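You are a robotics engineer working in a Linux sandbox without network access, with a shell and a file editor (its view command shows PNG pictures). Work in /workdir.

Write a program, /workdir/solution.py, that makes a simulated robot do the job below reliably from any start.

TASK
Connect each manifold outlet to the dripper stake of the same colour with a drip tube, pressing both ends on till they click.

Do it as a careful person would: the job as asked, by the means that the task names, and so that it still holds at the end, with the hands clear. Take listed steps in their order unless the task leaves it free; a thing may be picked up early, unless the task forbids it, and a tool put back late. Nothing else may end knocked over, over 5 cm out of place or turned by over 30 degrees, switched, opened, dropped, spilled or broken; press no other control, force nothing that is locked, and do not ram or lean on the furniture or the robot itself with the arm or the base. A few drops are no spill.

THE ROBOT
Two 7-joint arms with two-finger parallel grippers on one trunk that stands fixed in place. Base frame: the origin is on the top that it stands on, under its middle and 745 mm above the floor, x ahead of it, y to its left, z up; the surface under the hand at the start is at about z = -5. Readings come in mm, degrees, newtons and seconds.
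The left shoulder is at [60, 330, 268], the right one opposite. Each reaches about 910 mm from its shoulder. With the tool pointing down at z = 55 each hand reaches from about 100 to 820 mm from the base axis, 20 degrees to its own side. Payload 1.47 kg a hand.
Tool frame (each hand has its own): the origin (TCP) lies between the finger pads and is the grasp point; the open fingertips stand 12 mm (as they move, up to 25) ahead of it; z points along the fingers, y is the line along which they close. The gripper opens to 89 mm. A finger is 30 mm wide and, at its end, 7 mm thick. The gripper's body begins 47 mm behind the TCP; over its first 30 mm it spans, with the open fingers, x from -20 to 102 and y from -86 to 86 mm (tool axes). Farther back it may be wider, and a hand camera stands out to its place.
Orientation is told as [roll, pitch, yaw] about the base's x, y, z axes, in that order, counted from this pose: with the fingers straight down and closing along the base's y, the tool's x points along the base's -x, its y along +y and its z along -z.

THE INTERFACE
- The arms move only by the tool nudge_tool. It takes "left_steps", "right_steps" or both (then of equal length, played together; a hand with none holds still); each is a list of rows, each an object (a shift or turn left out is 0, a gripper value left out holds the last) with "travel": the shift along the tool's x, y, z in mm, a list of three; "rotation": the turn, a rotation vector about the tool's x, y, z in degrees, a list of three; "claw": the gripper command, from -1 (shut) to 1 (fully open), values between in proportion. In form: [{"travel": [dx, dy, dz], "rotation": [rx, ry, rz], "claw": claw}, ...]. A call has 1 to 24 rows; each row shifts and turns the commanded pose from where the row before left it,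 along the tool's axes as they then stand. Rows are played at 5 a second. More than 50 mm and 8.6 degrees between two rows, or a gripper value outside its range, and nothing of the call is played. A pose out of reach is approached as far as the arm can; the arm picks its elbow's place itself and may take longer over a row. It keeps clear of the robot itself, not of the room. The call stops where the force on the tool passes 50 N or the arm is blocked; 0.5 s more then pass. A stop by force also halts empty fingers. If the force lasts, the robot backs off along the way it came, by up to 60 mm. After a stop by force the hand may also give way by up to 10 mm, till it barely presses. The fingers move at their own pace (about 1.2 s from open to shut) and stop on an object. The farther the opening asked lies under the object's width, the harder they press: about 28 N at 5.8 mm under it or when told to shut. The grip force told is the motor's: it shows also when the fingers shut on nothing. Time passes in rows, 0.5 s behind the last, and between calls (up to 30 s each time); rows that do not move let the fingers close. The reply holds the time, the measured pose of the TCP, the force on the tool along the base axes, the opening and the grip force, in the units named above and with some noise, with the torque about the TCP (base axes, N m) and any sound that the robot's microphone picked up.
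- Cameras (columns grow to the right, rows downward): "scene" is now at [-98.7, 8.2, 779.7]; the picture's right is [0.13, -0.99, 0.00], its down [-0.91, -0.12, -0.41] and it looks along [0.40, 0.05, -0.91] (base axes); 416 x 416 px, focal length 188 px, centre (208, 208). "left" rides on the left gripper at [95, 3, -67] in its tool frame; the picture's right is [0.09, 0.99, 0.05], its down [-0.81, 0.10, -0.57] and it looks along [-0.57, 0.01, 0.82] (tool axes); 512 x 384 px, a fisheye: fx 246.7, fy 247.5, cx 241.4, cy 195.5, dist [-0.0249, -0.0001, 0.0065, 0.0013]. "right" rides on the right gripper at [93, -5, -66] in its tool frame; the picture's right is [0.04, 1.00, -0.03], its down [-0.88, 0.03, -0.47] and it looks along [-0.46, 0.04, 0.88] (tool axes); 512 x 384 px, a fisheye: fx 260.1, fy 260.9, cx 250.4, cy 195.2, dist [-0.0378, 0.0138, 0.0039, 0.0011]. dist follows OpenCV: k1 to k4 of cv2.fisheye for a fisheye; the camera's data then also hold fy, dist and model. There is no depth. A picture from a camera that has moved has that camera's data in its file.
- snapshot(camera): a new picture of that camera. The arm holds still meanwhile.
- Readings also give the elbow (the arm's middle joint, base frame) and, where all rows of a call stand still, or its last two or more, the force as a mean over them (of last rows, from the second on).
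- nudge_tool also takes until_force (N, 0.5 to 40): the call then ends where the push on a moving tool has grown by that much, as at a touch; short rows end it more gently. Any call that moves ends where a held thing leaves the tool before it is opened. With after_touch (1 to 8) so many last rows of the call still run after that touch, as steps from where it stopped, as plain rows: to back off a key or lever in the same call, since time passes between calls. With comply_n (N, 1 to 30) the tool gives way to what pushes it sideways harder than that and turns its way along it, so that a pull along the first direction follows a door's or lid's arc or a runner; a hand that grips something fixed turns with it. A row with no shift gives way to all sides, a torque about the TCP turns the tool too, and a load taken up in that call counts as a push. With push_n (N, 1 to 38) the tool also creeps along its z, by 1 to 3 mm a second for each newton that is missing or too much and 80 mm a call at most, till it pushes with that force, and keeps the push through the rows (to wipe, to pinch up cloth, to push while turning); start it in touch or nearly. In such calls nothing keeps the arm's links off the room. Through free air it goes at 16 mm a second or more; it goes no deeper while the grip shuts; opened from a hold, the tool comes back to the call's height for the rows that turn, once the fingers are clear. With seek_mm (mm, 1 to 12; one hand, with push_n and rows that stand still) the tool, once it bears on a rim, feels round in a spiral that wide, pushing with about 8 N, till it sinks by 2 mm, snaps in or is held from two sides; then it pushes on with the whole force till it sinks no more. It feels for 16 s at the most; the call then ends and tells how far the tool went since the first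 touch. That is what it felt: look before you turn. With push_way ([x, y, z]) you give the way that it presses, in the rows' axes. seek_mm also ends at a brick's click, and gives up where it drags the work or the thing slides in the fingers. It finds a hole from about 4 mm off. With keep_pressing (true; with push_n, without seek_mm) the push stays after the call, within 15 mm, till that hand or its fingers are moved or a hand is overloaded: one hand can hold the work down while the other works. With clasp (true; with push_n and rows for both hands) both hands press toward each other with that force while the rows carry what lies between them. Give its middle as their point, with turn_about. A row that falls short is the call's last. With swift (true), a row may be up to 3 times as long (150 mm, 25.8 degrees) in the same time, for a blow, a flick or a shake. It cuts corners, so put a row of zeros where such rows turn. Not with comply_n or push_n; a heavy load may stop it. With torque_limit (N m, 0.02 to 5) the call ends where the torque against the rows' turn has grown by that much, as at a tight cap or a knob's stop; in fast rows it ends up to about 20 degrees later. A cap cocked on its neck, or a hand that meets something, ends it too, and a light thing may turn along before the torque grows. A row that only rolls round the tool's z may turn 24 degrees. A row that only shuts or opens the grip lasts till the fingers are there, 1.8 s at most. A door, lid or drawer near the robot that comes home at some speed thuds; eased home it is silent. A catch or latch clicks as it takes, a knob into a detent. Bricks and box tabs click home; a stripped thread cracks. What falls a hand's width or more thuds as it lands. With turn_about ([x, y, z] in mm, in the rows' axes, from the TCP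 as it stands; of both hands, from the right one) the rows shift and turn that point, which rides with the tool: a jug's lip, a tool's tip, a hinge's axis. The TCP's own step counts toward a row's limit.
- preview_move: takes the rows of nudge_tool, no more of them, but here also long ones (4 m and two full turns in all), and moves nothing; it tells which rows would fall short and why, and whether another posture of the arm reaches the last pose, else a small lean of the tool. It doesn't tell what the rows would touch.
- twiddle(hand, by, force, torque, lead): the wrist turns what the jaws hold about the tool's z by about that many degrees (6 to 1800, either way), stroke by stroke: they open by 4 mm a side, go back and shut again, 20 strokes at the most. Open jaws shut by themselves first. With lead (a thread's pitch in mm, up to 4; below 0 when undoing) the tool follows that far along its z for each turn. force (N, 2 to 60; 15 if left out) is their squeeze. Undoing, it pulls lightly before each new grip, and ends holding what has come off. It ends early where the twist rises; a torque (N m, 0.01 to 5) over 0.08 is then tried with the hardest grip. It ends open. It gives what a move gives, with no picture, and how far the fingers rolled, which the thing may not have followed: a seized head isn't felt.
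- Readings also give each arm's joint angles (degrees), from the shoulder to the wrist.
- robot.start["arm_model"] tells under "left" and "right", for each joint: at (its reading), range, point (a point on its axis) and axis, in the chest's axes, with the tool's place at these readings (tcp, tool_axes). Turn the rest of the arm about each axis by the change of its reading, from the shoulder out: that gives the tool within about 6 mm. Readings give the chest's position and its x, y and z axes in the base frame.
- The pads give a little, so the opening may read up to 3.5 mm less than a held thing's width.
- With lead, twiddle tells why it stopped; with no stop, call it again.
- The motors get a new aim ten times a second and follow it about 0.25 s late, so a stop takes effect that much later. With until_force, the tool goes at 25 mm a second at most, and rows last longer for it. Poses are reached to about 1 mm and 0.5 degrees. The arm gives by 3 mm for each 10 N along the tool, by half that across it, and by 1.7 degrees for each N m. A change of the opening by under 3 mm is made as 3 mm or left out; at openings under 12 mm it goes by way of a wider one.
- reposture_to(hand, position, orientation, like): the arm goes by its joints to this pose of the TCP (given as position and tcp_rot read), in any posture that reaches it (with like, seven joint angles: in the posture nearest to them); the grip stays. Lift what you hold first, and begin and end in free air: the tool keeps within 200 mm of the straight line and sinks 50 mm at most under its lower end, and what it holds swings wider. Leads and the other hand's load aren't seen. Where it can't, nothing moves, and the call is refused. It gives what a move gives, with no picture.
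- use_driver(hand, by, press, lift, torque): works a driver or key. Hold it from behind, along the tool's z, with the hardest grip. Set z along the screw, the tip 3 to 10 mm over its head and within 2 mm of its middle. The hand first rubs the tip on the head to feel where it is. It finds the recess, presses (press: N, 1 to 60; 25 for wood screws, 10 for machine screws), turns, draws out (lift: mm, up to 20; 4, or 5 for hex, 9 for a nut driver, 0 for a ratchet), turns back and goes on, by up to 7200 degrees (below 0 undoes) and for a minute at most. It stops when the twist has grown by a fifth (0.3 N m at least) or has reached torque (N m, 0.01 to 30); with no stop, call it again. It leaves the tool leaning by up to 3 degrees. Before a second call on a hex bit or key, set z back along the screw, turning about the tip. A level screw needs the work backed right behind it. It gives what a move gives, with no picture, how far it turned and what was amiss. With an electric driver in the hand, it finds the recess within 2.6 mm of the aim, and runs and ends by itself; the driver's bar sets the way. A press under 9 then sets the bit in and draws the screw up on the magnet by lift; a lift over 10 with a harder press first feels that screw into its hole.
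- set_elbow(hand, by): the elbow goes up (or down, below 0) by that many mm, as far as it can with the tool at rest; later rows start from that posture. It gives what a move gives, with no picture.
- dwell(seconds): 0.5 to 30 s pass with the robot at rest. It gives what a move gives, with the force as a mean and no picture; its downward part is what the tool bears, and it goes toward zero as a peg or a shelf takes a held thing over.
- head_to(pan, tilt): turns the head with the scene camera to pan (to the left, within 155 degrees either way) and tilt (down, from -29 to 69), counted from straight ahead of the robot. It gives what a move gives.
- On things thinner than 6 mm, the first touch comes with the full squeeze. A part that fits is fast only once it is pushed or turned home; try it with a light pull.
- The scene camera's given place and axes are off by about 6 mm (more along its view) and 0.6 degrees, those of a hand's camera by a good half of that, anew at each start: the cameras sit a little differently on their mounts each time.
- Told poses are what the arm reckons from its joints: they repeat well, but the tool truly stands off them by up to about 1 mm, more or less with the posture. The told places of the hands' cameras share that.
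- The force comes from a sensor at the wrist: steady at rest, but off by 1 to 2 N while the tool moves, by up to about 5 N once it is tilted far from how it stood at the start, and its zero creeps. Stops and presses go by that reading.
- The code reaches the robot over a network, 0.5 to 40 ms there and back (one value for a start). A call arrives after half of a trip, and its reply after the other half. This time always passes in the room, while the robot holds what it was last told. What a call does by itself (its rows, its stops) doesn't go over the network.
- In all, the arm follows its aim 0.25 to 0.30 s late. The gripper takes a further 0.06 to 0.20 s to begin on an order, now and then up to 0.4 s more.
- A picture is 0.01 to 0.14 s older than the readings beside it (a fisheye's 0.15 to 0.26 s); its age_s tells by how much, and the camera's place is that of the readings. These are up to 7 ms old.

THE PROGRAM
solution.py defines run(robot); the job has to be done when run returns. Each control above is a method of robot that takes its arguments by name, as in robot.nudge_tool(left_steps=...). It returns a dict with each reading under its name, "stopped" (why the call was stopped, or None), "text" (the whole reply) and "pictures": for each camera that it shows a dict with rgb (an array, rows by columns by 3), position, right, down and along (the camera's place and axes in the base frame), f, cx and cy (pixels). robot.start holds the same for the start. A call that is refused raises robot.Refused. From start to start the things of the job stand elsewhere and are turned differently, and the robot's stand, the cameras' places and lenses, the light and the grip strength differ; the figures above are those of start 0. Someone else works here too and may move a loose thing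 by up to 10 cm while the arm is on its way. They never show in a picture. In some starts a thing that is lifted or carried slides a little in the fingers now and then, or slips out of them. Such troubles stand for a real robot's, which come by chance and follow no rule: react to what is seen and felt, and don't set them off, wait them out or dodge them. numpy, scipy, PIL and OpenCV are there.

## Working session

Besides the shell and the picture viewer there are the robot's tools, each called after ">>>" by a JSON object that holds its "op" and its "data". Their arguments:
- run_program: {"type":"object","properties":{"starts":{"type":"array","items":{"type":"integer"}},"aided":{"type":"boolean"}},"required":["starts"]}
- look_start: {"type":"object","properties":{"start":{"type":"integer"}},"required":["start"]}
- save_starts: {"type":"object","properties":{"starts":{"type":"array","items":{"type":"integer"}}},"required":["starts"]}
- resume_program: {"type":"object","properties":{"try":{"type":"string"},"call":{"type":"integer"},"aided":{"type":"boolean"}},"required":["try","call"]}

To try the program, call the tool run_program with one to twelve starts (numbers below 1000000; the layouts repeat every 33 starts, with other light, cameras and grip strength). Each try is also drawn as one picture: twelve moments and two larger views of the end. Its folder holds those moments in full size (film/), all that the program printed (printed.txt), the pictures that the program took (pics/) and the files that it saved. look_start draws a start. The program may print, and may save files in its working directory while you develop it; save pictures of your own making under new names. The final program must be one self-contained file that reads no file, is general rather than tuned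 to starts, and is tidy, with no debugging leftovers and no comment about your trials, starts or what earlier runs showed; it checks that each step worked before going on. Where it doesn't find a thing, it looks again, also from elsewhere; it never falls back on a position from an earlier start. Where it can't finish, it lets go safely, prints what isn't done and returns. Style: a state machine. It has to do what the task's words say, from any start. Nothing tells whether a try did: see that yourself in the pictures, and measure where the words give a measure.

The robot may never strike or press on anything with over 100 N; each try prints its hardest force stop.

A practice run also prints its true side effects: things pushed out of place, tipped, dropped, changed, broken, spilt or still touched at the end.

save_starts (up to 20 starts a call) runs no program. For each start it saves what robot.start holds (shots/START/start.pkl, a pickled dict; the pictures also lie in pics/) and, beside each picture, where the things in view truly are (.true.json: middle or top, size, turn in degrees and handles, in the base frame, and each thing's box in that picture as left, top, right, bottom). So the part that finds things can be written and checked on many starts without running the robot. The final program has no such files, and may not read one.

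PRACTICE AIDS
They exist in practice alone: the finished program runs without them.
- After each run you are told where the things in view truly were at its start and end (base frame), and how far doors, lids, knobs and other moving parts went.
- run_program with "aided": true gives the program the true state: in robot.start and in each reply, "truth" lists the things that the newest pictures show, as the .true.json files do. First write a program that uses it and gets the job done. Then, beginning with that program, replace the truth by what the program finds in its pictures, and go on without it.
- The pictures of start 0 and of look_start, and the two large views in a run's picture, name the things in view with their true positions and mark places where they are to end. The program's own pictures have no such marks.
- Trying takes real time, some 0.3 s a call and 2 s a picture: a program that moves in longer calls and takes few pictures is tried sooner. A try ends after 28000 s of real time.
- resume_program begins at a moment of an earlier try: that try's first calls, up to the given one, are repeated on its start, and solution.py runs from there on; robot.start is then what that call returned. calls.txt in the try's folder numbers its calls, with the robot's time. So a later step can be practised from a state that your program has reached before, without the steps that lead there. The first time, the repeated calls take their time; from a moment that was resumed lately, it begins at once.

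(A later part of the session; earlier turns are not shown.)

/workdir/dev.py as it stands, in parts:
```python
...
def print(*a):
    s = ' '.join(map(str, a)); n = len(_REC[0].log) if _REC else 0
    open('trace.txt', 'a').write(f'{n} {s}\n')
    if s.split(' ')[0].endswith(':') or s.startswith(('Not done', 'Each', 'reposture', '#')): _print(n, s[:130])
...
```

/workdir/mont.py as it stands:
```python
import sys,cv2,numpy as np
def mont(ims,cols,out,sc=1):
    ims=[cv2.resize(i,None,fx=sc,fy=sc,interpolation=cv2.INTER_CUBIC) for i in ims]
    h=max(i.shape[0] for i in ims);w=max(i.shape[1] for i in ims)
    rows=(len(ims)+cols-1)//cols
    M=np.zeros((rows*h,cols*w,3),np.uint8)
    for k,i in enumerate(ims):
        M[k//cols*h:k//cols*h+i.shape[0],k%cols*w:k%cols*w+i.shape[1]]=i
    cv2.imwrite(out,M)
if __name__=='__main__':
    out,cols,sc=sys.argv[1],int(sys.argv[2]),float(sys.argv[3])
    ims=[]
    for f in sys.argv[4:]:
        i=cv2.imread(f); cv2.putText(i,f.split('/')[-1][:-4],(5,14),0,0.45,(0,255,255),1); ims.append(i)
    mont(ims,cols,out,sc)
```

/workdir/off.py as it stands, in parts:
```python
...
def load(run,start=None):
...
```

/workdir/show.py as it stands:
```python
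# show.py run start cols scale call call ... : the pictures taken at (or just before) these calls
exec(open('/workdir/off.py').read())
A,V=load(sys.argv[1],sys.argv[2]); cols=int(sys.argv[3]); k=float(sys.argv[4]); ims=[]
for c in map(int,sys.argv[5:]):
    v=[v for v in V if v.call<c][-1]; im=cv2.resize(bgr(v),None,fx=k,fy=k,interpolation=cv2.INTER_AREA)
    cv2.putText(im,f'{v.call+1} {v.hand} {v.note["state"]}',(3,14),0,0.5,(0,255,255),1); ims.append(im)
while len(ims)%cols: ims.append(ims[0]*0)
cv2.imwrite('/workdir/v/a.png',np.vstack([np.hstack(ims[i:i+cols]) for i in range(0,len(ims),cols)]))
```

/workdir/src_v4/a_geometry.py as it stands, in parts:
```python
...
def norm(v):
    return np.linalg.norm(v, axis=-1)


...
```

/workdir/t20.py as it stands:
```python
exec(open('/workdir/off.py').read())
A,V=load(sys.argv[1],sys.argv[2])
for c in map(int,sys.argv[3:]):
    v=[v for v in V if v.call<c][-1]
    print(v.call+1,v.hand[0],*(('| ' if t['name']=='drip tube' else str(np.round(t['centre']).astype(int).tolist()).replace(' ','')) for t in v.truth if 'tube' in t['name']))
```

>>> {"op": "run_program", "data": {"starts": [37,43,40,33,34,35,38,39,41,44,45,46], "aided": true}}

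```text
start 37: the program ran to its end; ended at 832 s after 650 calls; force stops 0; side effects: none; picture: runs/030_start37/film.png
truly, at the start (base frame, mm): drip tube middle [301.0, 396.0, -1.0]; tube connector middle [274.0, 313.0, 3.0], turned 0.0 degrees; tube connector middle [319.0, 310.0, 3.0], turned 175.0 degrees; drip tube middle [370.0, 355.0, -1.0]; tube connector middle [339.0, 256.0, 3.0], turned -7.0 degrees; tube connector middle [457.0, 306.0, 3.0], turned -138.0 degrees; drip tube middle [688.0, 247.0, -1.0]; tube connector middle [600.0, 204.0, 3.0], turned -41.0 degrees; tube connector middle [683.0, 151.0, 3.0], turned 154.0 degrees; drip tube middle [334.0, -353.0, -1.0]; tube connector middle [241.0, -320.0, 3.0], turned -124.0 degrees; tube connector middle [320.0, -261.0, 3.0], turned 29.0 degrees; drip tube middle [442.0, -362.0, -1.0]; tube connector middle [404.0, -272.0, 3.0], turned -175.0 degrees; tube connector middle [485.0, -285.0, 3.0], turned 1.0 degrees
truly, at the end (base frame, mm): drip tube middle [312.0, 108.0, 166.0]; tube connector middle [269.0, 115.0, 68.0], turned -81.0 degrees; tube connector middle [385.0, 82.0, 109.0], turned -67.0 degrees; drip tube middle [314.0, 61.0, 161.0]; tube connector middle [265.0, 66.0, 68.0], turned -89.0 degrees; tube connector middle [378.0, 7.0, 110.0], turned -62.0 degrees; drip tube middle [325.0, 81.0, 158.0]; tube connector middle [390.0, 157.0, 110.0], turned 77.0 degrees; tube connector middle [262.0, 16.0, 68.0], turned 64.0 degrees; drip tube middle [305.0, -85.0, 164.0]; tube connector middle [258.0, -34.0, 68.0], turned -102.0 degrees; tube connector middle [368.0, -142.0, 109.0], turned -118.0 degrees; drip tube middle [298.0, -84.0, 166.0]; tube connector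 middle [254.0, -83.0, 68.0], turned -126.0 degrees; tube connector middle [373.0, -68.0, 109.0], turned -123.0 degrees; lobelia plant middle [639.0, -546.0, 115.0], turned -4.0 degrees
650 Each outlet is connected to its stake.
calls 650 real 1605 cpu 23

start 43: the program ran to its end; ended at 1053 s after 941 calls; force stops 0; side effects: none; picture: runs/030_start43/film.png
truly, at the start (base frame, mm): drip tube middle [169.0, 11.0, -5.0]; tube connector middle [122.0, -73.0, 0.0], turned -13.0 degrees; tube connector middle [216.0, -71.0, 0.0], turned -170.0 degrees; drip tube middle [237.0, 151.0, -5.0]; tube connector middle [229.0, 55.0, 0.0], turned 11.0 degrees; tube connector middle [310.0, 95.0, 0.0], turned -149.0 degrees; drip tube middle [444.0, 67.0, -5.0]; tube connector middle [444.0, -30.0, 0.0], turned 19.0 degrees; tube connector middle [533.0, 26.0, 0.0], turned -131.0 degrees; drip tube middle [103.0, -586.0, -5.0]; tube connector middle [91.0, -492.0, 0.0], turned 171.0 degrees; tube connector middle [177.0, -526.0, 0.0], turned -38.0 degrees; drip tube middle [318.0, -641.0, -5.0]; tube connector middle [310.0, -556.0, 0.0], turned 125.0 degrees; tube connector middle [354.0, -561.0, 0.0], turned -5.0 degrees
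truly, at the end (base frame, mm): drip tube middle [261.0, -180.0, 159.0]; tube connector middle [329.0, -187.0, 106.0], turned 98.0 degrees; tube connector middle [211.0, -161.0, 65.0], turned 56.0 degrees; drip tube middle [262.0, -362.0, 163.0]; tube connector middle [327.0, -337.0, 106.0], turned 129.0 degrees; tube connector middle [209.0, -361.0, 65.0], turned 166.0 degrees; drip tube middle [267.0, -223.0, 164.0]; tube connector middle [212.0, -212.0, 66.0], turned -141.0 degrees; tube connector middle [328.0, -262.0, 106.0], turned -68.0 degrees; drip tube middle [260.0, -187.0, 154.0]; tube connector middle [328.0, -113.0, 107.0], turned 107.0 degrees; tube connector middle [210.0, -261.0, 66.0], turned 32.0 degrees; drip tube middle [265.0, -358.0, 160.0]; tube connector middle [210.0, -312.0, 65.0], turned -89.0 degrees; tube connector middle [327.0, -412.0, 106.0], turned -78.0 degrees; white daisy plant middle [633.0, 259.0, 151.0], turned -1.0 degrees
472 bring: the ports are out of reach
485 # laid right 8.2 45 45.0
941 Each outlet is connected to its stake.
calls 941 real 2224 cpu 33

start 40: the program ran to its end; ended at 1121 s after 846 calls; force stops 0; side effects: none; picture: runs/030_start40/film.png
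truly, at the start (base frame, mm): drip tube middle [185.0, 215.0, -5.0]; tube connector middle [133.0, 145.0, 0.0], turned -17.0 degrees; tube connector middle [174.0, 129.0, 0.0], turned 151.0 degrees; drip tube middle [317.0, 209.0, -5.0]; tube connector middle [252.0, 153.0, 0.0], turned 118.0 degrees; tube connector middle [283.0, 129.0, 0.0], turned -29.0 degrees; drip tube middle [473.0, 152.0, -5.0]; tube connector middle [514.0, 69.0, 0.0], turned 49.0 degrees; tube connector middle [552.0, 120.0, 0.0], turned -37.0 degrees; drip tube middle [288.0, -458.0, -3.0]; tube connector middle [368.0, -446.0, 1.0], turned 128.0 degrees; tube connector middle [358.0, -416.0, -1.0], turned 119.0 degrees; drip tube middle [455.0, -413.0, -5.0]; tube connector middle [392.0, -347.0, 0.0], turned -160.0 degrees; tube connector middle [472.0, -321.0, 0.0], turned 6.0 degrees; white daisy plant middle [562.0, 484.0, 151.0], turned 11.0 degrees
truly, at the end (base frame, mm): drip tube middle [312.0, -201.0, 159.0]; tube connector middle [391.0, -235.0, 105.0], turned 84.0 degrees; tube connector middle [257.0, -157.0, 65.0], turned 80.0 degrees; drip tube middle [293.0, -32.0, 154.0]; tube connector middle [336.0, 61.0, 106.0], turned 87.0 degrees; tube connector middle [248.0, -108.0, 65.0], turned 86.0 degrees; drip tube middle [291.0, -49.0, 156.0]; tube connector middle [238.0, -59.0, 64.0], turned -101.0 degrees; tube connector middle [364.0, -86.0, 105.0], turned -85.0 degrees; drip tube middle [309.0, -173.0, 161.0]; tube connector middle [377.0, -159.0, 105.0], turned 91.0 degrees; tube connector middle [266.0, -206.0, 64.0], turned 48.0 degrees; drip tube middle [277.0, -19.0, 162.0]; tube connector middle [230.0, -10.0, 64.0], turned -64.0 degrees; tube connector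 middle [350.0, -13.0, 105.0], turned -66.0 degrees; white daisy plant middle [562.0, 484.0, 151.0], turned 11.0 degrees
51 measure_ports: the collars do not fit the pictures
162 take: the hanging connector is out of reach
401 take: the hanging connector is not to be seen
418 take: the hanging connector is not to be seen
435 take: the hanging connector is not to be seen
448 # laid right 8.2 32 45.0
846 Each outlet is connected to its stake.
calls 846 real 2019 cpu 39

start 33: the program ran to its end; ended at 852 s after 629 calls; force stops 0; side effects: none; picture: runs/030_start33/film.png
truly, at the start (base frame, mm): drip tube middle [296.0, 395.0, -1.0]; tube connector middle [236.0, 340.0, 3.0], turned 162.0 degrees; tube connector middle [275.0, 305.0, 3.0], turned 150.0 degrees; drip tube middle [353.0, 426.0, 2.0]; tube connector middle [287.0, 363.0, 4.0], turned -43.0 degrees; tube connector middle [357.0, 331.0, 3.0], turned -13.0 degrees; drip tube middle [423.0, 426.0, -1.0]; tube connector middle [439.0, 339.0, 3.0], turned 129.0 degrees; tube connector middle [479.0, 358.0, 3.0], turned 65.0 degrees; drip tube middle [171.0, -215.0, -1.0]; drip tube middle [255.0, -307.0, -1.0]; tube connector middle [288.0, -222.0, 3.0], turned 140.0 degrees; tube connector middle [336.0, -266.0, 3.0], turned -42.0 degrees; white daisy plant middle [667.0, 559.0, 154.0], turned -3.0 degrees; white daisy nursery pot middle [670.0, 565.0, 56.0], turned -96.0 degrees
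truly, at the end (base frame, mm): drip tube middle [277.0, 157.0, 165.0]; tube connector middle [230.0, 154.0, 70.0], turned -85.0 degrees; tube connector middle [348.0, 124.0, 112.0], turned -77.0 degrees; drip tube middle [287.0, 102.0, 163.0]; tube connector middle [229.0, 104.0, 70.0], turned -97.0 degrees; tube connector middle [344.0, 49.0, 112.0], turned -69.0 degrees; drip tube middle [282.0, 130.0, 160.0]; tube connector middle [226.0, 54.0, 70.0], turned -114.0 degrees; tube connector middle [351.0, 198.0, 112.0], turned -68.0 degrees; drip tube middle [278.0, -43.0, 165.0]; tube connector middle [224.0, 4.0, 71.0], turned -24.0 degrees; tube connector middle [337.0, -101.0, 112.0], turned -82.0 degrees; drip tube middle [269.0, -48.0, 169.0]; tube connector middle [221.0, -45.0, 70.0], turned -72.0 degrees; tube connector middle [341.0, -26.0, 112.0], turned -116.0 degrees; lobelia plant middle [620.0, -496.0, 115.0], turned -3.0 degrees
524 take: the hanging connector is out of reach
629 Each outlet is connected to its stake.
calls 629 real 1653 cpu 25

start 34: the program ran to its end; ended at 1027 s after 796 calls; force stops 0; side effects: none; picture: runs/030_start34/film.png
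truly, at the start (base frame, mm): drip tube middle [83.0, 121.0, 0.0]; tube connector middle [128.0, 50.0, 4.0], turned 55.0 degrees; tube connector middle [155.0, 70.0, 4.0], turned -136.0 degrees; drip tube middle [343.0, 269.0, 0.0]; tube connector middle [260.0, 226.0, 4.0], turned -46.0 degrees; tube connector middle [324.0, 178.0, 4.0], turned 150.0 degrees; drip tube middle [479.0, 222.0, 0.0]; tube connector middle [521.0, 140.0, 4.0], turned -162.0 degrees; drip tube middle [355.0, -449.0, 0.0]; tube connector middle [290.0, -391.0, 4.0], turned -140.0 degrees; tube connector middle [327.0, -367.0, 4.0], turned 21.0 degrees; drip tube middle [549.0, -382.0, 0.0]; tube connector middle [492.0, -314.0, 4.0], turned 20.0 degrees; tube connector middle [574.0, -292.0, 4.0], turned -23.0 degrees
truly, at the end (base frame, mm): drip tube middle [288.0, -19.0, 159.0]; tube connector middle [336.0, 75.0, 112.0], turned 33.0 degrees; tube connector middle [257.0, -98.0, 71.0], turned -22.0 degrees; drip tube middle [286.0, -13.0, 165.0]; tube connector middle [354.0, 2.0, 112.0], turned 105.0 degrees; tube connector middle [233.0, -1.0, 71.0], turned 117.0 degrees; drip tube middle [302.0, -49.0, 170.0]; tube connector middle [245.0, -49.0, 70.0], turned -98.0 degrees; tube connector middle [371.0, -70.0, 112.0], turned -59.0 degrees; drip tube middle [326.0, -181.0, 166.0]; tube connector middle [268.0, -146.0, 71.0], turned -101.0 degrees; tube connector middle [406.0, -216.0, 112.0], turned -101.0 degrees; drip tube middle [315.0, -134.0, 145.0]; tube connector middle [389.0, -143.0, 112.0], turned 98.0 degrees; tube connector middle [280.0, -195.0, 70.0], turned 40.0 degrees; white daisy plant middle [541.0, 509.0, 155.0], turned 13.0 degrees
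597 seat: the connector has slid in the jaws
682 seat: the connector has slid in the jaws
796 Each outlet is connected to its stake.
calls 796 real 2111 cpu 30

start 35: the program ran to its end; ended at 861 s after 681 calls; force stops 0; side effects: none; picture: runs/030_start35/film.png
truly, at the start (base frame, mm): drip tube middle [238.0, 366.0, -4.0]; tube connector middle [150.0, 373.0, 0.0], turned -75.0 degrees; tube connector middle [182.0, 285.0, 0.0], turned 147.0 degrees; drip tube middle [332.0, 365.0, -4.0]; tube connector middle [286.0, 280.0, 0.0], turned -12.0 degrees; tube connector middle [386.0, 286.0, 0.0], turned -164.0 degrees; drip tube middle [483.0, 251.0, -4.0]; tube connector middle [507.0, 157.0, 0.0], turned 19.0 degrees; tube connector middle [572.0, 227.0, 0.0], turned -125.0 degrees; drip tube middle [83.0, -201.0, -4.0]; tube connector middle [23.0, -135.0, 0.0], turned -158.0 degrees; tube connector middle [73.0, -115.0, 0.0], turned 29.0 degrees; drip tube middle [251.0, -316.0, -4.0]; tube connector middle [285.0, -233.0, 0.0], turned 139.0 degrees; tube connector middle [313.0, -264.0, 0.0], turned 162.0 degrees
truly, at the end (base frame, mm): drip tube middle [244.0, 151.0, 158.0]; tube connector middle [196.0, 146.0, 65.0], turned -78.0 degrees; tube connector middle [309.0, 104.0, 107.0], turned -86.0 degrees; drip tube middle [242.0, 82.0, 162.0]; tube connector middle [189.0, 96.0, 65.0], turned -90.0 degrees; tube connector middle [298.0, 30.0, 107.0], turned -74.0 degrees; drip tube middle [215.0, -68.0, 161.0]; tube connector middle [288.0, -45.0, 106.0], turned 97.0 degrees; tube connector middle [168.0, -53.0, 67.0], turned 111.0 degrees; drip tube middle [242.0, 117.0, 153.0]; tube connector middle [320.0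, 178.0, 107.0], turned 97.0 degrees; tube connector middle [182.0, 47.0, 65.0], turned 61.0 degrees; drip tube middle [213.0, -68.0, 159.0]; tube connector middle [175.0, -3.0, 66.0], turned -130.0 degrees; tube connector middle [277.0, -119.0, 107.0], turned -88.0 degrees; lobelia plant middle [521.0, -540.0, 112.0], turned -8.0 degrees
681 Each outlet is connected to its stake.
calls 681 real 1679 cpu 25

start 38: the program ran to its end; ended at 1384 s after 1123 calls; force stops 0; side effects: none; picture: runs/030_start38/film.png
truly, at the start (base frame, mm): drip tube middle [230.0, 257.0, 5.0]; tube connector middle [130.0, 251.0, 5.0], turned -88.0 degrees; tube connector middle [200.0, 162.0, 5.0], turned 154.0 degrees; drip tube middle [257.0, 281.0, 1.0]; tube connector middle [299.0, 216.0, 5.0], turned 35.0 degrees; tube connector middle [322.0, 218.0, 5.0], turned 46.0 degrees; drip tube middle [598.0, 180.0, 3.0]; tube connector middle [571.0, 100.0, 5.0], turned 164.0 degrees; tube connector middle [540.0, 125.0, 6.0], turned 155.0 degrees; drip tube middle [255.0, -396.0, 1.0]; tube connector middle [244.0, -307.0, 5.0], turned 170.0 degrees; tube connector middle [291.0, -318.0, 5.0], turned -5.0 degrees; drip tube middle [419.0, -371.0, 1.0]; tube connector middle [336.0, -357.0, 5.0], turned -132.0 degrees; tube connector middle [390.0, -269.0, 5.0], turned 19.0 degrees; white daisy plant middle [652.0, 502.0, 156.0], turned 2.0 degrees
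truly, at the end (base frame, mm): drip tube middle [295.0, 39.0, 159.0]; tube connector middle [250.0, -35.0, 71.0], turned -104.0 degrees; tube connector middle [363.0, 119.0, 112.0], turned -65.0 degrees; drip tube middle [304.0, -140.0, 166.0]; tube connector middle [372.0, -181.0, 112.0], turned 90.0 degrees; tube connector middle [252.0, -85.0, 71.0], turned 102.0 degrees; drip tube middle [301.0, -139.0, 167.0]; tube connector middle [370.0, -106.0, 112.0], turned 99.0 degrees; tube connector middle [253.0, -134.0, 71.0], turned 117.0 degrees; drip tube middle [298.0, -17.0, 169.0]; tube connector middle [249.0, 15.0, 71.0], turned -97.0 degrees; tube connector middle [368.0, -32.0, 112.0], turned -113.0 degrees; drip tube middle [293.0, 44.0, 164.0]; tube connector middle [248.0, 65.0, 71.0], turned -145.0 degrees; tube connector middle [366.0, 43.0, 112.0], turned -118.0 degrees; white daisy plant middle [652.0, 502.0, 156.0], turned 2.0 degrees
80 take: the hanging connector is not to be seen
97 take: the hanging connector is out of reach
126 take: the hanging connector is out of reach
139 # laid left 8.2 0 45.0
294 take: the left hand has lost its connector
336 take: the hanging connector is out of reach
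620 take: the hanging connector is not to be seen
642 take: the hanging connector is not where it was seen
663 take: the hanging connector is not where it was seen
676 # laid left 8.2 0 45.0
743 take: the right hand has lost its connector
950 # laid left 2.8 0 45.0
992 take: the right hand has lost its connector
1123 Each outlet is connected to its stake.
calls 1123 real 2356 cpu 49

start 39: the program ran to its end; ended at 866 s after 689 calls; force stops 0; side effects: none; picture: runs/030_start39/film.png
truly, at the start (base frame, mm): drip tube middle [151.0, 539.0, 3.0]; tube connector middle [98.0, 460.0, 7.0], turned -17.0 degrees; tube connector middle [189.0, 451.0, 7.0], turned -174.0 degrees; drip tube middle [343.0, 570.0, 5.0]; tube connector middle [347.0, 489.0, 8.0], turned -20.0 degrees; tube connector middle [307.0, 492.0, 7.0], turned -19.0 degrees; drip tube middle [498.0, 468.0, 3.0]; tube connector middle [414.0, 453.0, 7.0], turned 112.0 degrees; tube connector middle [424.0, 423.0, 7.0], turned 60.0 degrees; drip tube middle [198.0, -301.0, 3.0]; tube connector middle [222.0, -220.0, 7.0], turned -29.0 degrees; tube connector middle [262.0, -238.0, 7.0], turned 139.0 degrees; drip tube middle [525.0, -91.0, 3.0]; tube connector middle [466.0, -25.0, 7.0], turned -158.0 degrees; tube connector middle [526.0, 1.0, 7.0], turned 18.0 degrees
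truly, at the end (base frame, mm): drip tube middle [286.0, 221.0, 171.0]; tube connector middle [241.0, 229.0, 73.0], turned -38.0 degrees; tube connector middle [356.0, 193.0, 114.0], turned -72.0 degrees; drip tube middle [297.0, 190.0, 164.0]; tube connector middle [363.0, 268.0, 115.0], turned 90.0 degrees; tube connector middle [233.0, 129.0, 73.0], turned 98.0 degrees; drip tube middle [281.0, 36.0, 169.0]; tube connector middle [228.0, 79.0, 73.0], turned -91.0 degrees; tube connector middle [338.0, -30.0, 114.0], turned -120.0 degrees; drip tube middle [273.0, 23.0, 170.0]; tube connector middle [224.0, 29.0, 73.0], turned -60.0 degrees; tube connector middle [344.0, 45.0, 115.0], turned -93.0 degrees; drip tube middle [290.0, 167.0, 166.0]; tube connector middle [237.0, 179.0, 73.0], turned -59.0 degrees; tube connector middle [350.0, 119.0, 114.0], turned -119.0 degrees; lobelia plant middle [606.0, -436.0, 119.0], turned -5.0 degrees
425 take: the hanging connector is not to be seen
689 Each outlet is connected to its stake.
calls 689 real 1654 cpu 28

start 41: the program ran to its end; ended at 878 s after 686 calls; force stops 2, the hardest at 58 N; side effects: none; picture: runs/030_start41/film.png
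truly, at the start (base frame, mm): drip tube middle [191.0, 461.0, -5.0]; tube connector middle [184.0, 373.0, 0.0], turned 110.0 degrees; tube connector middle [228.0, 381.0, 0.0], turned -177.0 degrees; drip tube middle [281.0, 395.0, -5.0]; tube connector middle [272.0, 307.0, 0.0], turned 108.0 degrees; tube connector middle [316.0, 314.0, 0.0], turned -179.0 degrees; drip tube middle [570.0, 286.0, -5.0]; tube connector middle [485.0, 241.0, 0.0], turned -47.0 degrees; tube connector middle [564.0, 190.0, 0.0], turned 160.0 degrees; drip tube middle [81.0, -200.0, -5.0]; tube connector middle [9.0, -127.0, 0.0], turned -151.0 degrees; tube connector middle [132.0, -112.0, 0.0], turned -13.0 degrees; drip tube middle [227.0, -302.0, -5.0]; tube connector middle [211.0, -200.0, 0.0], turned 170.0 degrees; tube connector middle [327.0, -268.0, 0.0], turned -55.0 degrees; white daisy plant middle [716.0, 496.0, 150.0], turned -12.0 degrees
truly, at the end (base frame, mm): drip tube middle [269.0, 130.0, 157.0]; tube connector middle [199.0, 70.0, 66.0], turned -103.0 degrees; tube connector middle [345.0, 192.0, 108.0], turned -78.0 degrees; drip tube middle [262.0, 110.0, 158.0]; tube connector middle [209.0, 118.0, 66.0], turned -85.0 degrees; tube connector middle [314.0, 46.0, 110.0], turned -75.0 degrees; drip tube middle [227.0, -29.0, 166.0]; tube connector middle [178.0, -28.0, 66.0], turned -144.0 degrees; tube connector middle [299.0, -28.0, 108.0], turned -76.0 degrees; drip tube middle [234.0, -29.0, 162.0]; tube connector middle [283.0, -101.0, 108.0], turned 113.0 degrees; tube connector middle [188.0, 20.0, 66.0], turned 63.0 degrees; drip tube middle [265.0, 160.0, 164.0]; tube connector middle [330.0, 119.0, 108.0], turned 94.0 degrees; tube connector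 middle [220.0, 167.0, 66.0], turned 96.0 degrees; lobelia plant middle [499.0, -537.0, 111.0], turned -12.0 degrees
686 Each outlet is connected to its stake.
calls 686 real 1660 cpu 25

start 44: the program ran to its end; ended at 882 s after 718 calls; force stops 0; side effects: none; picture: runs/030_start44/film.png
truly, at the start (base frame, mm): drip tube middle [122.0, 522.0, -3.0]; tube connector middle [121.0, 434.0, 1.0], turned 29.0 degrees; tube connector middle [163.0, 445.0, 1.0], turned 177.0 degrees; drip tube middle [305.0, 583.0, -3.0]; tube connector middle [301.0, 498.0, 1.0], turned 27.0 degrees; tube connector middle [352.0, 506.0, 1.0], turned -168.0 degrees; drip tube middle [552.0, 434.0, -3.0]; tube connector middle [604.0, 365.0, 1.0], turned -155.0 degrees; tube connector middle [624.0, 387.0, 1.0], turned 54.0 degrees; drip tube middle [139.0, -101.0, -3.0]; tube connector middle [140.0, -8.0, 1.0], turned 160.0 degrees; tube connector middle [217.0, -54.0, 1.0], turned -55.0 degrees; drip tube middle [314.0, -117.0, -3.0]; tube connector middle [330.0, -25.0, 1.0], turned -1.0 degrees; tube connector middle [398.0, -89.0, 1.0], turned -68.0 degrees
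truly, at the end (base frame, mm): drip tube middle [275.0, 118.0, 163.0]; tube connector middle [345.0, 140.0, 107.0], turned 69.0 degrees; tube connector middle [226.0, 127.0, 66.0], turned 125.0 degrees; drip tube middle [300.0, 291.0, 154.0]; tube connector middle [235.0, 227.0, 66.0], turned -24.0 degrees; tube connector middle [368.0, 364.0, 107.0], turned -69.0 degrees; drip tube middle [280.0, 128.0, 161.0]; tube connector middle [231.0, 177.0, 66.0], turned -72.0 degrees; tube connector middle [338.0, 65.0, 107.0], turned -112.0 degrees; drip tube middle [295.0, 327.0, 160.0]; tube connector middle [360.0, 290.0, 107.0], turned 47.0 degrees; tube connector middle [245.0, 326.0, 66.0], turned -1.0 degrees; drip tube middle [280.0, 207.0, 115.0]; tube connector middle [240.0, 275.0, 66.0], turned -6.0 degrees; tube connector middle [352.0, 215.0, 107.0], turned -120.0 degrees; lobelia plant middle [599.0, -344.0, 112.0], turned -6.0 degrees
718 Each outlet is connected to its stake.
calls 718 real 1747 cpu 28

start 45: the program ran to its end; ended at 828 s after 624 calls; force stops 0; side effects: none; picture: runs/030_start45/film.png
truly, at the start (base frame, mm): drip tube middle [232.0, 246.0, -1.0]; tube connector middle [181.0, 175.0, 3.0], turned -12.0 degrees; tube connector middle [273.0, 152.0, 3.0], turned -170.0 degrees; drip tube middle [316.0, 284.0, -1.0]; tube connector middle [295.0, 198.0, 3.0], turned 83.0 degrees; tube connector middle [339.0, 199.0, 3.0], turned 169.0 degrees; drip tube middle [396.0, 318.0, -1.0]; tube connector middle [388.0, 229.0, 3.0], turned 21.0 degrees; tube connector middle [430.0, 237.0, 3.0], turned -178.0 degrees; drip tube middle [304.0, -329.0, -1.0]; tube connector middle [226.0, -287.0, 3.0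], turned 66.0 degrees; tube connector middle [266.0, -246.0, 3.0], turned 42.0 degrees; drip tube middle [522.0, -273.0, -1.0]; tube connector middle [586.0, -207.0, 3.0], turned -27.0 degrees; white daisy plant middle [634.0, 491.0, 154.0], turned 2.0 degrees; white daisy nursery pot middle [636.0, 497.0, 56.0], turned -91.0 degrees
truly, at the end (base frame, mm): drip tube middle [289.0, -28.0, 170.0]; tube connector middle [354.0, -45.0, 111.0], turned 92.0 degrees; tube connector middle [235.0, 1.0, 70.0], turned 83.0 degrees; drip tube middle [285.0, 27.0, 160.0]; tube connector middle [236.0, -49.0, 70.0], turned -94.0 degrees; tube connector middle [349.0, 105.0, 112.0], turned -66.0 degrees; drip tube middle [277.0, 58.0, 166.0]; tube connector middle [233.0, 51.0, 70.0], turned -106.0 degrees; tube connector middle [351.0, 30.0, 112.0], turned -58.0 degrees; drip tube middle [299.0, -133.0, 166.0]; tube connector middle [360.0, -194.0, 111.0], turned 80.0 degrees; tube connector middle [239.0, -99.0, 70.0], turned 75.0 degrees; drip tube middle [303.0, -160.0, 157.0]; tube connector middle [241.0, -149.0, 70.0], turned -113.0 degrees; tube connector middle [357.0, -119.0, 111.0], turned -114.0 degrees; white daisy plant middle [634.0, 491.0, 154.0], turned 2.0 degrees
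624 Each outlet is connected to its stake.
calls 624 real 1611 cpu 24

start 46: the program ran to its end; ended at 2066 s after 2092 calls; force stops 0; side effects: none; picture: runs/030_start46/film.png
truly, at the start (base frame, mm): drip tube middle [208.0, 452.0, -2.0]; tube connector middle [148.0, 379.0, 2.0], turned -12.0 degrees; tube connector middle [235.0, 361.0, 2.0], turned 172.0 degrees; drip tube middle [354.0, 433.0, 2.0]; tube connector middle [352.0, 351.0, 3.0], turned -148.0 degrees; tube connector middle [372.0, 354.0, 2.0], turned -164.0 degrees; drip tube middle [434.0, 421.0, -2.0]; tube connector middle [459.0, 338.0, 2.0], turned 95.0 degrees; tube connector middle [496.0, 359.0, 2.0], turned -152.0 degrees; drip tube middle [202.0, -220.0, -2.0]; tube connector middle [207.0, -131.0, 2.0], turned 150.0 degrees; tube connector middle [256.0, -151.0, 2.0], turned 152.0 degrees; drip tube middle [354.0, -253.0, -2.0]; tube connector middle [326.0, -161.0, 2.0], turned 8.0 degrees; tube connector middle [418.0, -185.0, 2.0], turned -25.0 degrees; white daisy plant middle [719.0, 578.0, 153.0], turned -8.0 degrees
truly, at the end (base frame, mm): drip tube middle [293.0, 206.0, 163.0]; tube connector middle [249.0, 212.0, 67.0], turned -28.0 degrees; tube connector middle [362.0, 173.0, 108.0], turned -61.0 degrees; drip tube middle [573.0, 143.0, 0.0]; tube connector middle [489.0, 129.0, 3.0], turned -92.0 degrees; tube connector middle [491.0, 151.0, 2.0], turned -100.0 degrees; drip tube middle [298.0, 177.0, 156.0]; tube connector middle [236.0, 113.0, 67.0], turned -91.0 degrees; tube connector middle [373.0, 246.0, 108.0], turned -74.0 degrees; drip tube middle [270.0, 13.0, 165.0]; tube connector middle [223.0, 15.0, 67.0],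 turned -111.0 degrees; tube connector middle [343.0, 24.0, 107.0], turned -125.0 degrees; drip tube middle [288.0, 123.0, 163.0]; tube connector middle [243.0, 163.0, 67.0], turned -59.0 degrees; tube connector middle [353.0, 98.0, 108.0], turned -124.0 degrees; lobelia plant middle [581.0, -469.0, 114.0], turned -8.0 degrees
560 # laid left 2.8 0 45.0
620 find_tube: no loose tube is to be had
681 find_tube: no loose tube is to be had
742 find_tube: no loose tube is to be had
803 find_tube: no loose tube is to be had
864 find_tube: no loose tube is to be had
925 find_tube: no loose tube is to be had
986 find_tube: no loose tube is to be had
1047 find_tube: no loose tube is to be had
1108 find_tube: no loose tube is to be had
1169 find_tube: no loose tube is to be had
1230 find_tube: no loose tube is to be had
1291 find_tube: no loose tube is to be had
1352 find_tube: no loose tube is to be had
1413 find_tube: no loose tube is to be had
1474 find_tube: no loose tube is to be had
1535 find_tube: no loose tube is to be had
1596 find_tube: no loose tube is to be had
1657 find_tube: no loose tube is to be had
1718 find_tube: no loose tube is to be had
1779 find_tube: no loose tube is to be had
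1840 find_tube: no loose tube is to be had
1901 find_tube: no loose tube is to be had
1962 find_tube: no loose tube is to be had
2023 find_tube: no loose tube is to be had
2084 find_tube: no loose tube is to be had
2092 Not done: stake 5 from the left is not connected to its outlet.
calls 2092 real 2391 cpu 62
```

```bash
cd /workdir && grep -E "ports" runs/030_start40/trace.txt | cut -c1-100; echo 41; grep -E "press|seat|over" runs/030_start41/trace.txt | cut -c1-330; cat > t.py <<'E'
exec(open('/workdir/off.py').read())
A,V=load(30,41)
for i,(n,k,r,note) in enumerate(A.log):
    if r.get('stopped') and 'limit' in r['stopped']: print(i+1,note['state'],k,r['stopped'][:300])
E
python3 t.py
```

```text
51 ports [5, 5] 0.34 0.057 [2 0 1 4 3] [363.8 -86.4  -7.6] 10
51 measure_ports: the collars do not fit the pictures
102 ports [5, 5] 0.33 0.049 [2 0 1 4 3] [363.9 -86.4  -9.4] 10
41
123 over right 150 -1.0 n,y,m[ 0.2  0.  -0.1] tilt 0/1
129 seat right 12.3 7.3 [ 0.6 -0.5] 9 
137 press right 10/7.3/1 18/6.9/1 24/5.9/2 20/1.7/1 snap -8/1.8/-0 0/1.8/0 -3/1.8/0 -4/1.8/0
139 over left 108 -0.5 n,y,m[ 1.4 -0.2  0.7] tilt 0/2
145 seat left 11.1 5.8 [-2.3 -0.3] 10 
155 press left 8/6.1/1 13/6.0/2 21/5.8/2 25/5.1/2 20/1.1/3 snap 3/1.1/2 2/1.0/1 -2/1.0/1 -5/1.0/2 -4/1.0/2
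235 over right 210 -0.5 n,y,m[0.2 0.2 0.1] tilt 0/1
240 seat right 13.0 7.2 [-0.1  1. ] 9 
251 press right 8/7.3/0 14/7.2/1 19/6.4/1 24/5.7/1 19/1.6/1 snap 1/1.6/1 -0/1.7/1 1/1.7/1 -5/1.7/0 -2/1.7/0 -4/1.7/0
253 over left 108 0.0 n,y,m[ 1.7 -0.4 -0.5] tilt 0/4
259 seat left 10.8 -6.1 [-4.5  0.7] 9 snap
268 press left snap -8/-6.0/3 11/-6.1/3 -17/-4.6/3 11/-4.7/3 -16/-4.0/3 -0/-3.9/3 -2/-3.9/3 -10/-3.9/3 -2/-3.9/3
376 over right 210 -1.0 n,y,m[-0.2 -0.3  0.6] tilt 0/2
380 seat right 12.5 6.1 [ 0.5 -0.3] 11 
386 press right 8/6.0/3 14/6.0/3 15/4.8/3 19/2.1/3 snap 1/2.0/3 -2/2.1/5
388 over left 108 0.0 n,y,m[ 1.5 -0.8  0.4] tilt 0/3
394 seat left 11.5 5.9 [-2.   1.2] 10 
409 press left 8/6.0/0 16/5.9/0 19/5.4/1 24/4.6/1 19/0.8/1 snap -0/0.9/0 6/0.9/2 -2/0.9/2 -4/0.9/2 -1/0.8/2 -5/0.8/2 -3/0.8/2 -5/0.8/2 -1/0.8/2 -3/0.7/1
491 over right 190 -1.0 n,y,m[0.  0.1 0.5] tilt 0/1
497 seat right 11.6 6.6 [0.5 0.2] 6 
505 press right 8/6.6/0 15/6.3/1 14/3.3/1 17/1.6/1 snap -3/1.6/0 -4/1.6/0 -1/1.6/0 -4/1.6/0
507 over left 108 -0.5 n,y,m[ 0.8 -0.9  0.2] tilt 0/4
513 seat left 10.5 6.6 [-1.  1.] 10 
522 press left 9/6.7/0 17/6.3/1 22/5.8/1 28/5.0/2 22/1.0/2 snap -6/1.1/1 8/1.3/4 -3/1.3/3 -3/1.3/3
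644 over left -190 0.0 n,y,m[0.7 0.7 0.6] tilt 0/2
648 seat left 11.2 -4.4 [-4.3 -6.2] 8 snap
649 press left snap -3/-4.3/-0
651 over right -68 -0.5 n,y,m[-0.1 -0.4  1.2] tilt 0/2
657 seat right 12.0 7.4 [1.7 0.4] 10 
668 press right 9/7.3/2 15/7.3/3 21/6.8/3 26/6.4/3 19/2.0/3 snap -3/2.1/2 6/2.0/2 -5/2.0/2 1/1.9/3 -4/1.9/2 -4/2.0/3
259 seat {'left_steps': [{}, {}], 'push_n': 10.0, 'seek_mm': 3.0, 'push_way': [0.7071067811865476, 0.0, 0.7071067811865475]} stopped in row 2 (left hand): the force on the tool passed its limit at 58 N (the readings are from after the stop); the commanded pose is now the measured one
648 seat {'left_steps': [{}, {}], 'push_n': 10.0, 'seek_mm': 3.0, 'push_way': [0.7071067811865476, 0.0, 0.7071067811865475]} stopped in row 2 (left hand): the force on the tool passed its limit at 56 N (the readings are from after the stop); the commanded pose is now the measured one
```

```bash
cd /workdir && grep -vE "no take|back|plan|seen [0-9]|seat |press |over |touch|no hold" runs/030_start38/trace.txt | cut -c1-130
```

```text
51 ports [5, 5] 0.27 0.019 [2 0 1 4 3] [368.4 -31.2  -3.2] 2
65 pick left [570.7  97.9   5. ] 8.2 -107.0 0.0 30.0 29.0 moved 5 -4 err[0.9 1.7 0. ] dtilt 0
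80 hang l S [-89.7 -48.7  92.4] [   3.    -0.2 -100. ] 0.07 err[ -90.7 -132.2  -51.8] dtilt -46
80 take: the hanging connector is not to be seen
97 hang l S [-37.8 -21.9  62. ] [ 91.7  37.9 -12.1] 0.12 err[-81.7 -45.2 -71.7] dtilt 42
97 take: the hanging connector is out of reach
114 hang l S [ 57.  -74.8  79.1] [-83.2  40.7 -37.6] 0.12 err[-128.6   91.1  -52.6] dtilt 28
126 take: the hanging connector is out of reach
139 # laid left 8.2 0 45.0
157 pick right [ 291.5 -315.9    5. ] 8.2 86.0 0.0 38.0 47.0 moved 3 -1 err[ 0.2 -1.9  0. ] dtilt 0
172 hang r S [-1.3 45.5  0.8] [-34.   16.8 -92.5] 0.35 err[-0.1  0.3  0.3] dtilt 0
176     refit 0.31 err[-0.1 -0.5 -0.4] dtilt 0
184      held 16.5 n,y,m[ 0.   0.4 -0.9] tilt 22/22
197 hang l MO [-2.  -5.7  0.8] [  1.9 -41.1 -91.1] 0.4 err[ 0.6 -0.2  0.3] dtilt -1
201     refit 0.37 err[ 0.2  0.1 -0.5] dtilt -0
207      held 15.9 n,y,m[ 0.7  0.2 -0.2] tilt 25/25
260 joined 2 {'click': 1}
269 pick right [ 331.5 -352.9    5. ] 8.2 -43.0 0.0 38.0 45.0 moved 1 -1 err[-1.5  1.3  0. ] dtilt 0
284 hang r O [-16.9 -43.9   3.6] [-14.1  -7.6 -98.7] 0.53 err[-0.1 -0.6  0.3] dtilt -1
288     refit 0.47 err[-1.7  5.1 -0.4] dtilt -5
294      held 0.0 n,y,m[-72.2  55.4  -7.5] tilt 6/20
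294 take: the left hand has lost its connector
311 hang r O [-23.3  -4.1   5. ] [-19.3   3.4 -98.1] 0.44 err[-0.6  1.4  1.7] dtilt 0
315     refit 0.4 err[-0.4  0.1 -0.8] dtilt 2
323      held 15.9 n,y,m[ 0.1 -0.4 -1. ] tilt 13/11
336 hang l MS [87.9 -2.4 -5.2] [ 83.4  16.3 -52.8] 0.2 err[-22.9 103.4 -30.3] dtilt 23
336 take: the hanging connector is out of reach
353 hang l MS [-22.6   5.1  25.5] [ 21.4  55.1 -80.7] 0.32 err[ 0.1 -0.4  1.6] dtilt 1
357     refit 0.31 err[1.  0.1 0.3] dtilt 2
363      held 16.5 n,y,m[-0.5  0.2 -1.6] tilt 37/36
376 hang r MO [-17.7 -32.3  -3.4] [  7.3 -31.4 -94.7] 0.55 err[ 0.4  0.2 -0.8] dtilt -0
380     refit 0.54 err[ 0.3  0.4 -0.7] dtilt -1
387      held 16.5 n,y,m[-0.3 -0.  -1.3] tilt 18/19
446 joined 1 {'click': 1}
467 pick left [199.4 160.8   5. ] 8.2 -123.0 0.0 30.0 34.0 moved 5 2 err[1.6 2.2 0. ] dtilt 1
482 hang l S [ 0.4 41.1 -3.6] [ 31.2  18.4 -93.2] 0.44 err[0.9 0.3 1. ] dtilt -1
486     refit 0.3 err[ 0.9  0.9 -0. ] dtilt -2
494      held 16.5 n,y,m[ 0.4  0.2 -0.9] tilt 21/22
507 hang r MO [-0.8 -5.1 -4.4] [ -2.  -37.6 -92.6] 0.53 err[ 0.5 -0.8  0.2] dtilt 0
511     refit 0.55 err[ 0.5 -0.5  0.5] dtilt -0
517      held 16.5 n,y,m[ 0.4 -0.5 -0.1] tilt 21/22
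572 joined 0 {'click': 1}
605 pick left [593.  156.5   5. ] 8.2 92.0 0.0 38.0 46.0 moved 4 -1 err[ 1.1 -3.5  0. ] dtilt 0
620 hang l O [-38.2 -22.1  62.3] [ 92.5  35.6 -13.3] 0.09 err[-72.8 -76.6 -61.3] dtilt 47
620 take: the hanging connector is not to be seen
637 hang l O [-18.  -31.3  58.2] [93.3 35.9  3.7] 0.13 err[-124.5   -2.7  -66.1] dtilt 57
642     refit 0.01 err[-126.5   -8.2  -65.5] dtilt 54
642 take: the hanging connector is not where it was seen
659 hang l O [-95.4 -45.   91. ] [ -4.5   7.6 -99.6] 0.14 err[-91.  -63.5 -27.2] dtilt -29
663     refit 0.0 err[-90.7 -64.3 -25.6] dtilt -23
663 take: the hanging connector is not where it was seen
676 # laid left 8.2 0 45.0
717 pick left [671.7 107.7   5. ] 8.2 21.0 -32.0 38.0 38.0 moved 1 0 err[-1.  -0.7  0. ] dtilt 1
732 hang l O [ 1.3 36.   1.9] [ 19.7  11.2 -97.4] 0.43 err[ 0.1 -0.5  1.7] dtilt -4
736     refit 0.3 err[0.3 0.7 0.6] dtilt -0
743      held 2.7 n,y,m[-23.2   2.3  13.3] tilt 17/20
743 take: the right hand has lost its connector
760 hang l O [-21.2  28.9   0.2] [ 16.5  24.5 -95.5] 0.4 err[ 0.1 -0.1  0.9] dtilt 0
764     refit 0.15 err[ 0.2 -0.   0.6] dtilt 0
770      held 15.9 n,y,m[0.3 0.2 0.4] tilt 17/17
782 hang r MS [ 0.3 10.1 -4.7] [-33.6  21.6 -91.7] 0.58 err[0.2 0.9 0.8] dtilt 2
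786     refit 0.41 err[ 0.5 -1.  -0.4] dtilt 1
794      held 15.9 n,y,m[ 1.1 -0.2 -0.7] tilt 23/22
807 hang l MO [13.2 -9.6 -4.9] [-17.8 -37.6 -90.9] 0.3 err[ 0.1 -0.3 -0.5] dtilt 1
811     refit 0.33 err[ 0.3  1.5 -0.1] dtilt 5
819      held 15.9 n,y,m[1.4 0.1 1.4] tilt 29/26
892 joined 3 {'click': 1}
937 pick left [280.7 279.2  -0.4] 2.8 122.0 0.0 20.0 -0.0 moved 9 1 err[-16.1  63.9  -5.4] dtilt 2
950 # laid left 2.8 0 45.0
967 pick left [510.1 154.8   5. ] 8.2 -0.0 18.0 38.0 37.0 moved 6 -2 err[-4.9 -0.2 -1. ] dtilt -5
982 hang l O [ -4.2 -40.5   5.1] [ 23.  -28.8 -93. ] 0.43 err[ 1.3 -0.2  1.6] dtilt 1
986     refit 0.34 err[0.9 0.8 0.4] dtilt 0
992      held 0.0 n,y,m[-35.4  -0.1   7.9] tilt 21/24
992 take: the right hand has lost its connector
1009 hang l O [ 18.3 -34.3   2.1] [ 32.5 -10.4 -94. ] 0.33 err[ 0.2 -0.   0.7] dtilt -0
1013     refit 0.28 err[ 0.3  1.  -0.4] dtilt -1
1020      held 16.5 n,y,m[ 0.7  0.4 -0.5] tilt 19/19
1033 hang r MS [ 5.9 11.3  5.8] [-29.7  18.2 -93.7] 0.54 err[0.3 0.4 0.4] dtilt 0
1037     refit 0.51 err[0.3 0.1 0.1] dtilt -1
1045      held 16.5 n,y,m[-0.4 -0.2  0.5] tilt 19/20
1058 hang l MO [ 9.8 -8.5 -2. ] [-15.3 -36.5 -91.8] 0.39 err[ 1.2  0.2 -0.5] dtilt 1
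1062     refit 0.35 err[ 0.2  1.5 -0.2] dtilt 0
1070      held 15.9 n,y,m[1.5 0.2 0.6] tilt 23/22
1123 joined 4 {'click': 1}
1123 Each outlet is connected to its stake.
```

```bash
cd /workdir && cat > t.py <<'E'
exec(open('/workdir/off.py').read())
A,V=load(30,38)
for a,b,h in ((286,294,'left'),(734,743,'right'),(984,992,'right'),(1011,1020,'right')):
    for i in range(a-1,b):
        n,k,r,note=A.log[i]
        if 'left_position' in r: print(i+1,n,r['time'],r[h+'_position'],r[h+'_opening'],r[h+'_gripper_force'],r[h+'_ft_force'],r.get('heard'))
        elif n=='snapshot':
            p=np.array(A.log[i-1][2][h+'_position']); t=min([t for t in r['truth'] if t['name']=='tube connector'],key=lambda t:norm(np.array(t['centre'])-p)); print('    ',k,t['centre'],t['tilt'])
    print()
E
python3 t.py; python3 show.py 30 38 3 0.8 736 741 743 986 990 992
```

```text
286 nudge_tool 361.6 [558.5, -85.9, 182.5] 63.6 0.0 [0.2, 0.5, 0.5] None
287 dwell 362.6 [558.6, -85.9, 182.5] 63.6 0.1 [0.2, 0.4, 0.8] None
     {'camera': 'left'} [559.0, -133.0, 145.0] 11
289 nudge_tool 364.1 [558.9, -119.1, 160.2] 63.6 0.0 [0.1, 0.5, 0.5] None
290 nudge_tool 365.9 [558.7, -119.4, 160.1] 0.0 21.7 [0.1, 0.7, 0.6] None
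291 dwell 366.9 [558.7, -119.4, 160.1] 0.0 22.0 [0.1, 0.7, 0.4] None
     {'camera': 'right'} [616.0, -198.0, 150.0] 20
293 dwell 367.9 [558.7, -119.4, 160.1] 0.0 21.4 [0.1, 0.5, 0.6] None
     {'camera': 'left'} [616.0, -198.0, 150.0] 20

734 nudge_tool 912.7 [628.1, 67.2, 178.5] 63.6 0.1 [-0.1, -0.9, -0.5] None
735 dwell 913.7 [627.7, 67.2, 178.5] 63.6 0.1 [0.1, -0.8, -0.4] None
     {'camera': 'right'} [630.0, 111.0, 141.0] 17
737 nudge_tool 915.3 [629.3, 99.2, 155.2] 63.6 0.0 [0.0, -1.4, -0.3] None
738 nudge_tool 916.0 [628.9, 100.4, 154.5] 63.6 0.1 [0.1, -1.2, -0.1] None
739 nudge_tool 917.8 [628.7, 100.4, 154.0] 2.7 27.5 [0.0, -0.9, 0.0] None
740 dwell 918.8 [628.7, 100.4, 154.0] 2.7 27.6 [0.2, -1.1, -0.3] None
     {'camera': 'left'} [628.0, 138.0, 134.0] 20
742 dwell 919.8 [628.7, 100.4, 154.0] 2.7 27.8 [-0.2, -0.6, -0.3] None
     {'camera': 'right'} [628.0, 138.0, 134.0] 20

984 nudge_tool 1210.7 [566.2, 58.6, 178.6] 63.9 0.1 [0.3, -1.0, -0.8] None
985 dwell 1211.7 [566.2, 58.4, 178.9] 63.9 0.1 [0.0, -1.1, -0.6] None
     {'camera': 'right'} [554.0, 104.0, 144.0] 21
987 nudge_tool 1213.3 [559.3, 93.8, 156.9] 63.9 0.0 [0.2, -1.2, -0.5] None
988 nudge_tool 1214.8 [559.2, 93.7, 156.9] 0.0 20.4 [0.7, -1.6, -0.3] None
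989 dwell 1215.8 [559.3, 93.7, 157.0] 0.0 20.1 [0.4, -1.1, -0.3] None
     {'camera': 'left'} [554.0, 141.0, 144.0] 24
991 dwell 1216.8 [559.3, 93.7, 156.9] 0.0 19.7 [0.4, -1.2, -0.4] None
     {'camera': 'right'} [554.0, 141.0, 144.0] 24

1011 nudge_tool 1243.4 [565.0, 76.5, 171.3] 63.6 0.0 [0.6, -0.8, -0.2] None
1012 dwell 1244.4 [564.5, 76.9, 171.4] 63.6 0.0 [0.6, -1.0, -0.4] None
     {'camera': 'right'} [560.0, 126.0, 142.0] 20
1014 nudge_tool 1245.9 [561.5, 115.8, 154.3] 63.6 0.2 [0.9, -1.2, -0.6] None
1015 nudge_tool 1246.7 [562.5, 114.5, 154.1] 63.6 0.1 [0.5, -1.0, -0.8] None
1016 nudge_tool 1248.5 [562.1, 114.5, 154.1] 16.5 28.0 [0.8, -0.8, -0.7] None
1017 dwell 1249.5 [562.1, 114.5, 154.0] 16.5 27.8 [0.6, -0.8, -0.5] None
     {'camera': 'left'} [560.0, 126.0, 142.0] 19
1019 dwell 1250.5 [562.1, 114.5, 154.0] 16.5 27.8 [0.8, -1.0, -0.6] None
     {'camera': 'right'} [560.0, 126.0, 142.0] 19
```

View /workdir/v/a.png

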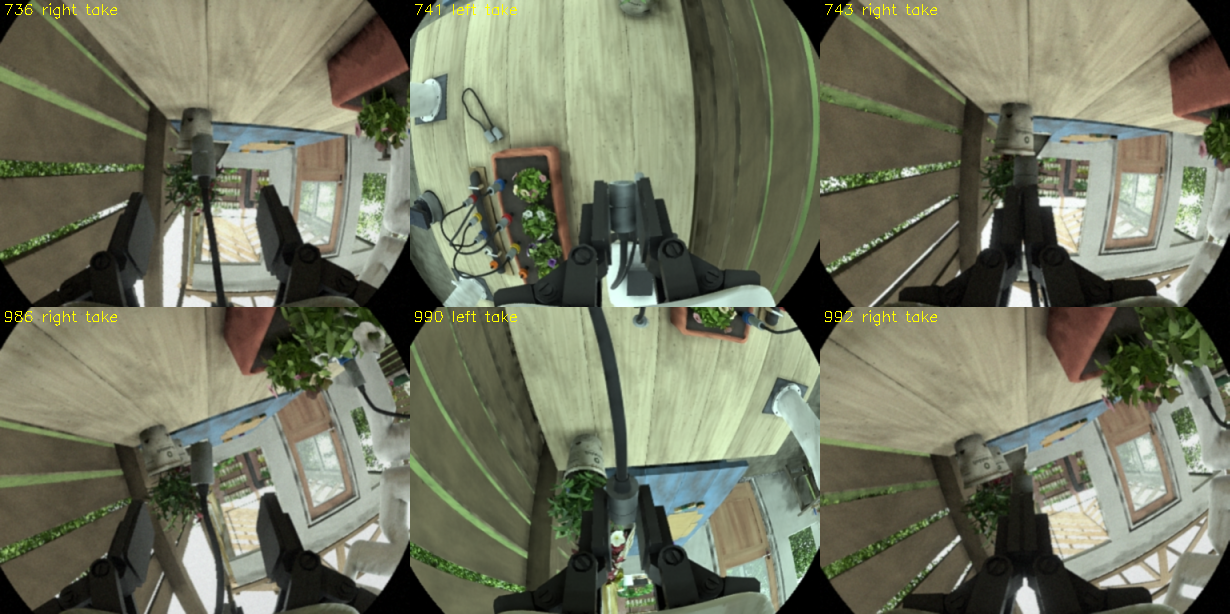

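```bash
cd /workdir && python3 show.py 30 38 3 0.8 64 77 80 604 617 620; cp v/a.png v/b.png; python3 t20.py 30 38 64 80 604 620 716 | cut -c1-400; grep -vE "no take|back|plan|seat |press |over |touch|no hold|refit" runs/030_start46/trace.txt | sed -n '/^5[0-9][0-9] /,/^681/p' | cut -c1-130 | head -30; python3 show.py 30 46 3 0.8 569 572 584 596 599 608
```

```text
64 l |  [130,251,5] [200,162,5] |  [299,216,5] |  [571,100,5] [540,125,6] |  [244,-307,5] [291,-318,5] |  [336,-357,5] [390,-269,5]
80 r |  [130,251,5] [200,162,5] |  |  [591,183,337] [639,151,285] |  | 
604 l |  [250,-35,71] [363,119,112] |  [299,212,5] [322,218,5] |  [592,156,5] [661,120,5] |  [249,15,71] [368,-32,112] |  [248,65,71] [366,43,112]
620 r |  [250,-35,71] [363,119,112] |  [299,212,5] [322,218,5] |  [593,185,337] [645,144,261] |  [249,15,71] [368,-32,112] |  [248,65,71] [366,43,112]
716 l |  [250,-35,71] [363,119,112] |  |  [596,156,5] [669,107,5] |  [368,-32,112] |  [248,65,71] [366,43,112]
514 joined 3 {'click': 1}
518 seen 2 11
530 seen 2 11
542 seen 2 11
547 pick left [369.  447.7  -2.5] 2.8 90.0 0.0 20.0 5.0 moved 2 0 err[-3.  89.7 -4.5] dtilt 2
560 # laid left 2.8 0 45.0
572 seen 2 0
584 seen 2 0
596 seen 2 0
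608 seen 2 0
620 seen 2 0
620 find_tube: no loose tube is to be had
633 seen 2 0
645 seen 2 0
657 seen 2 0
669 seen 2 0
681 seen 2 0
```

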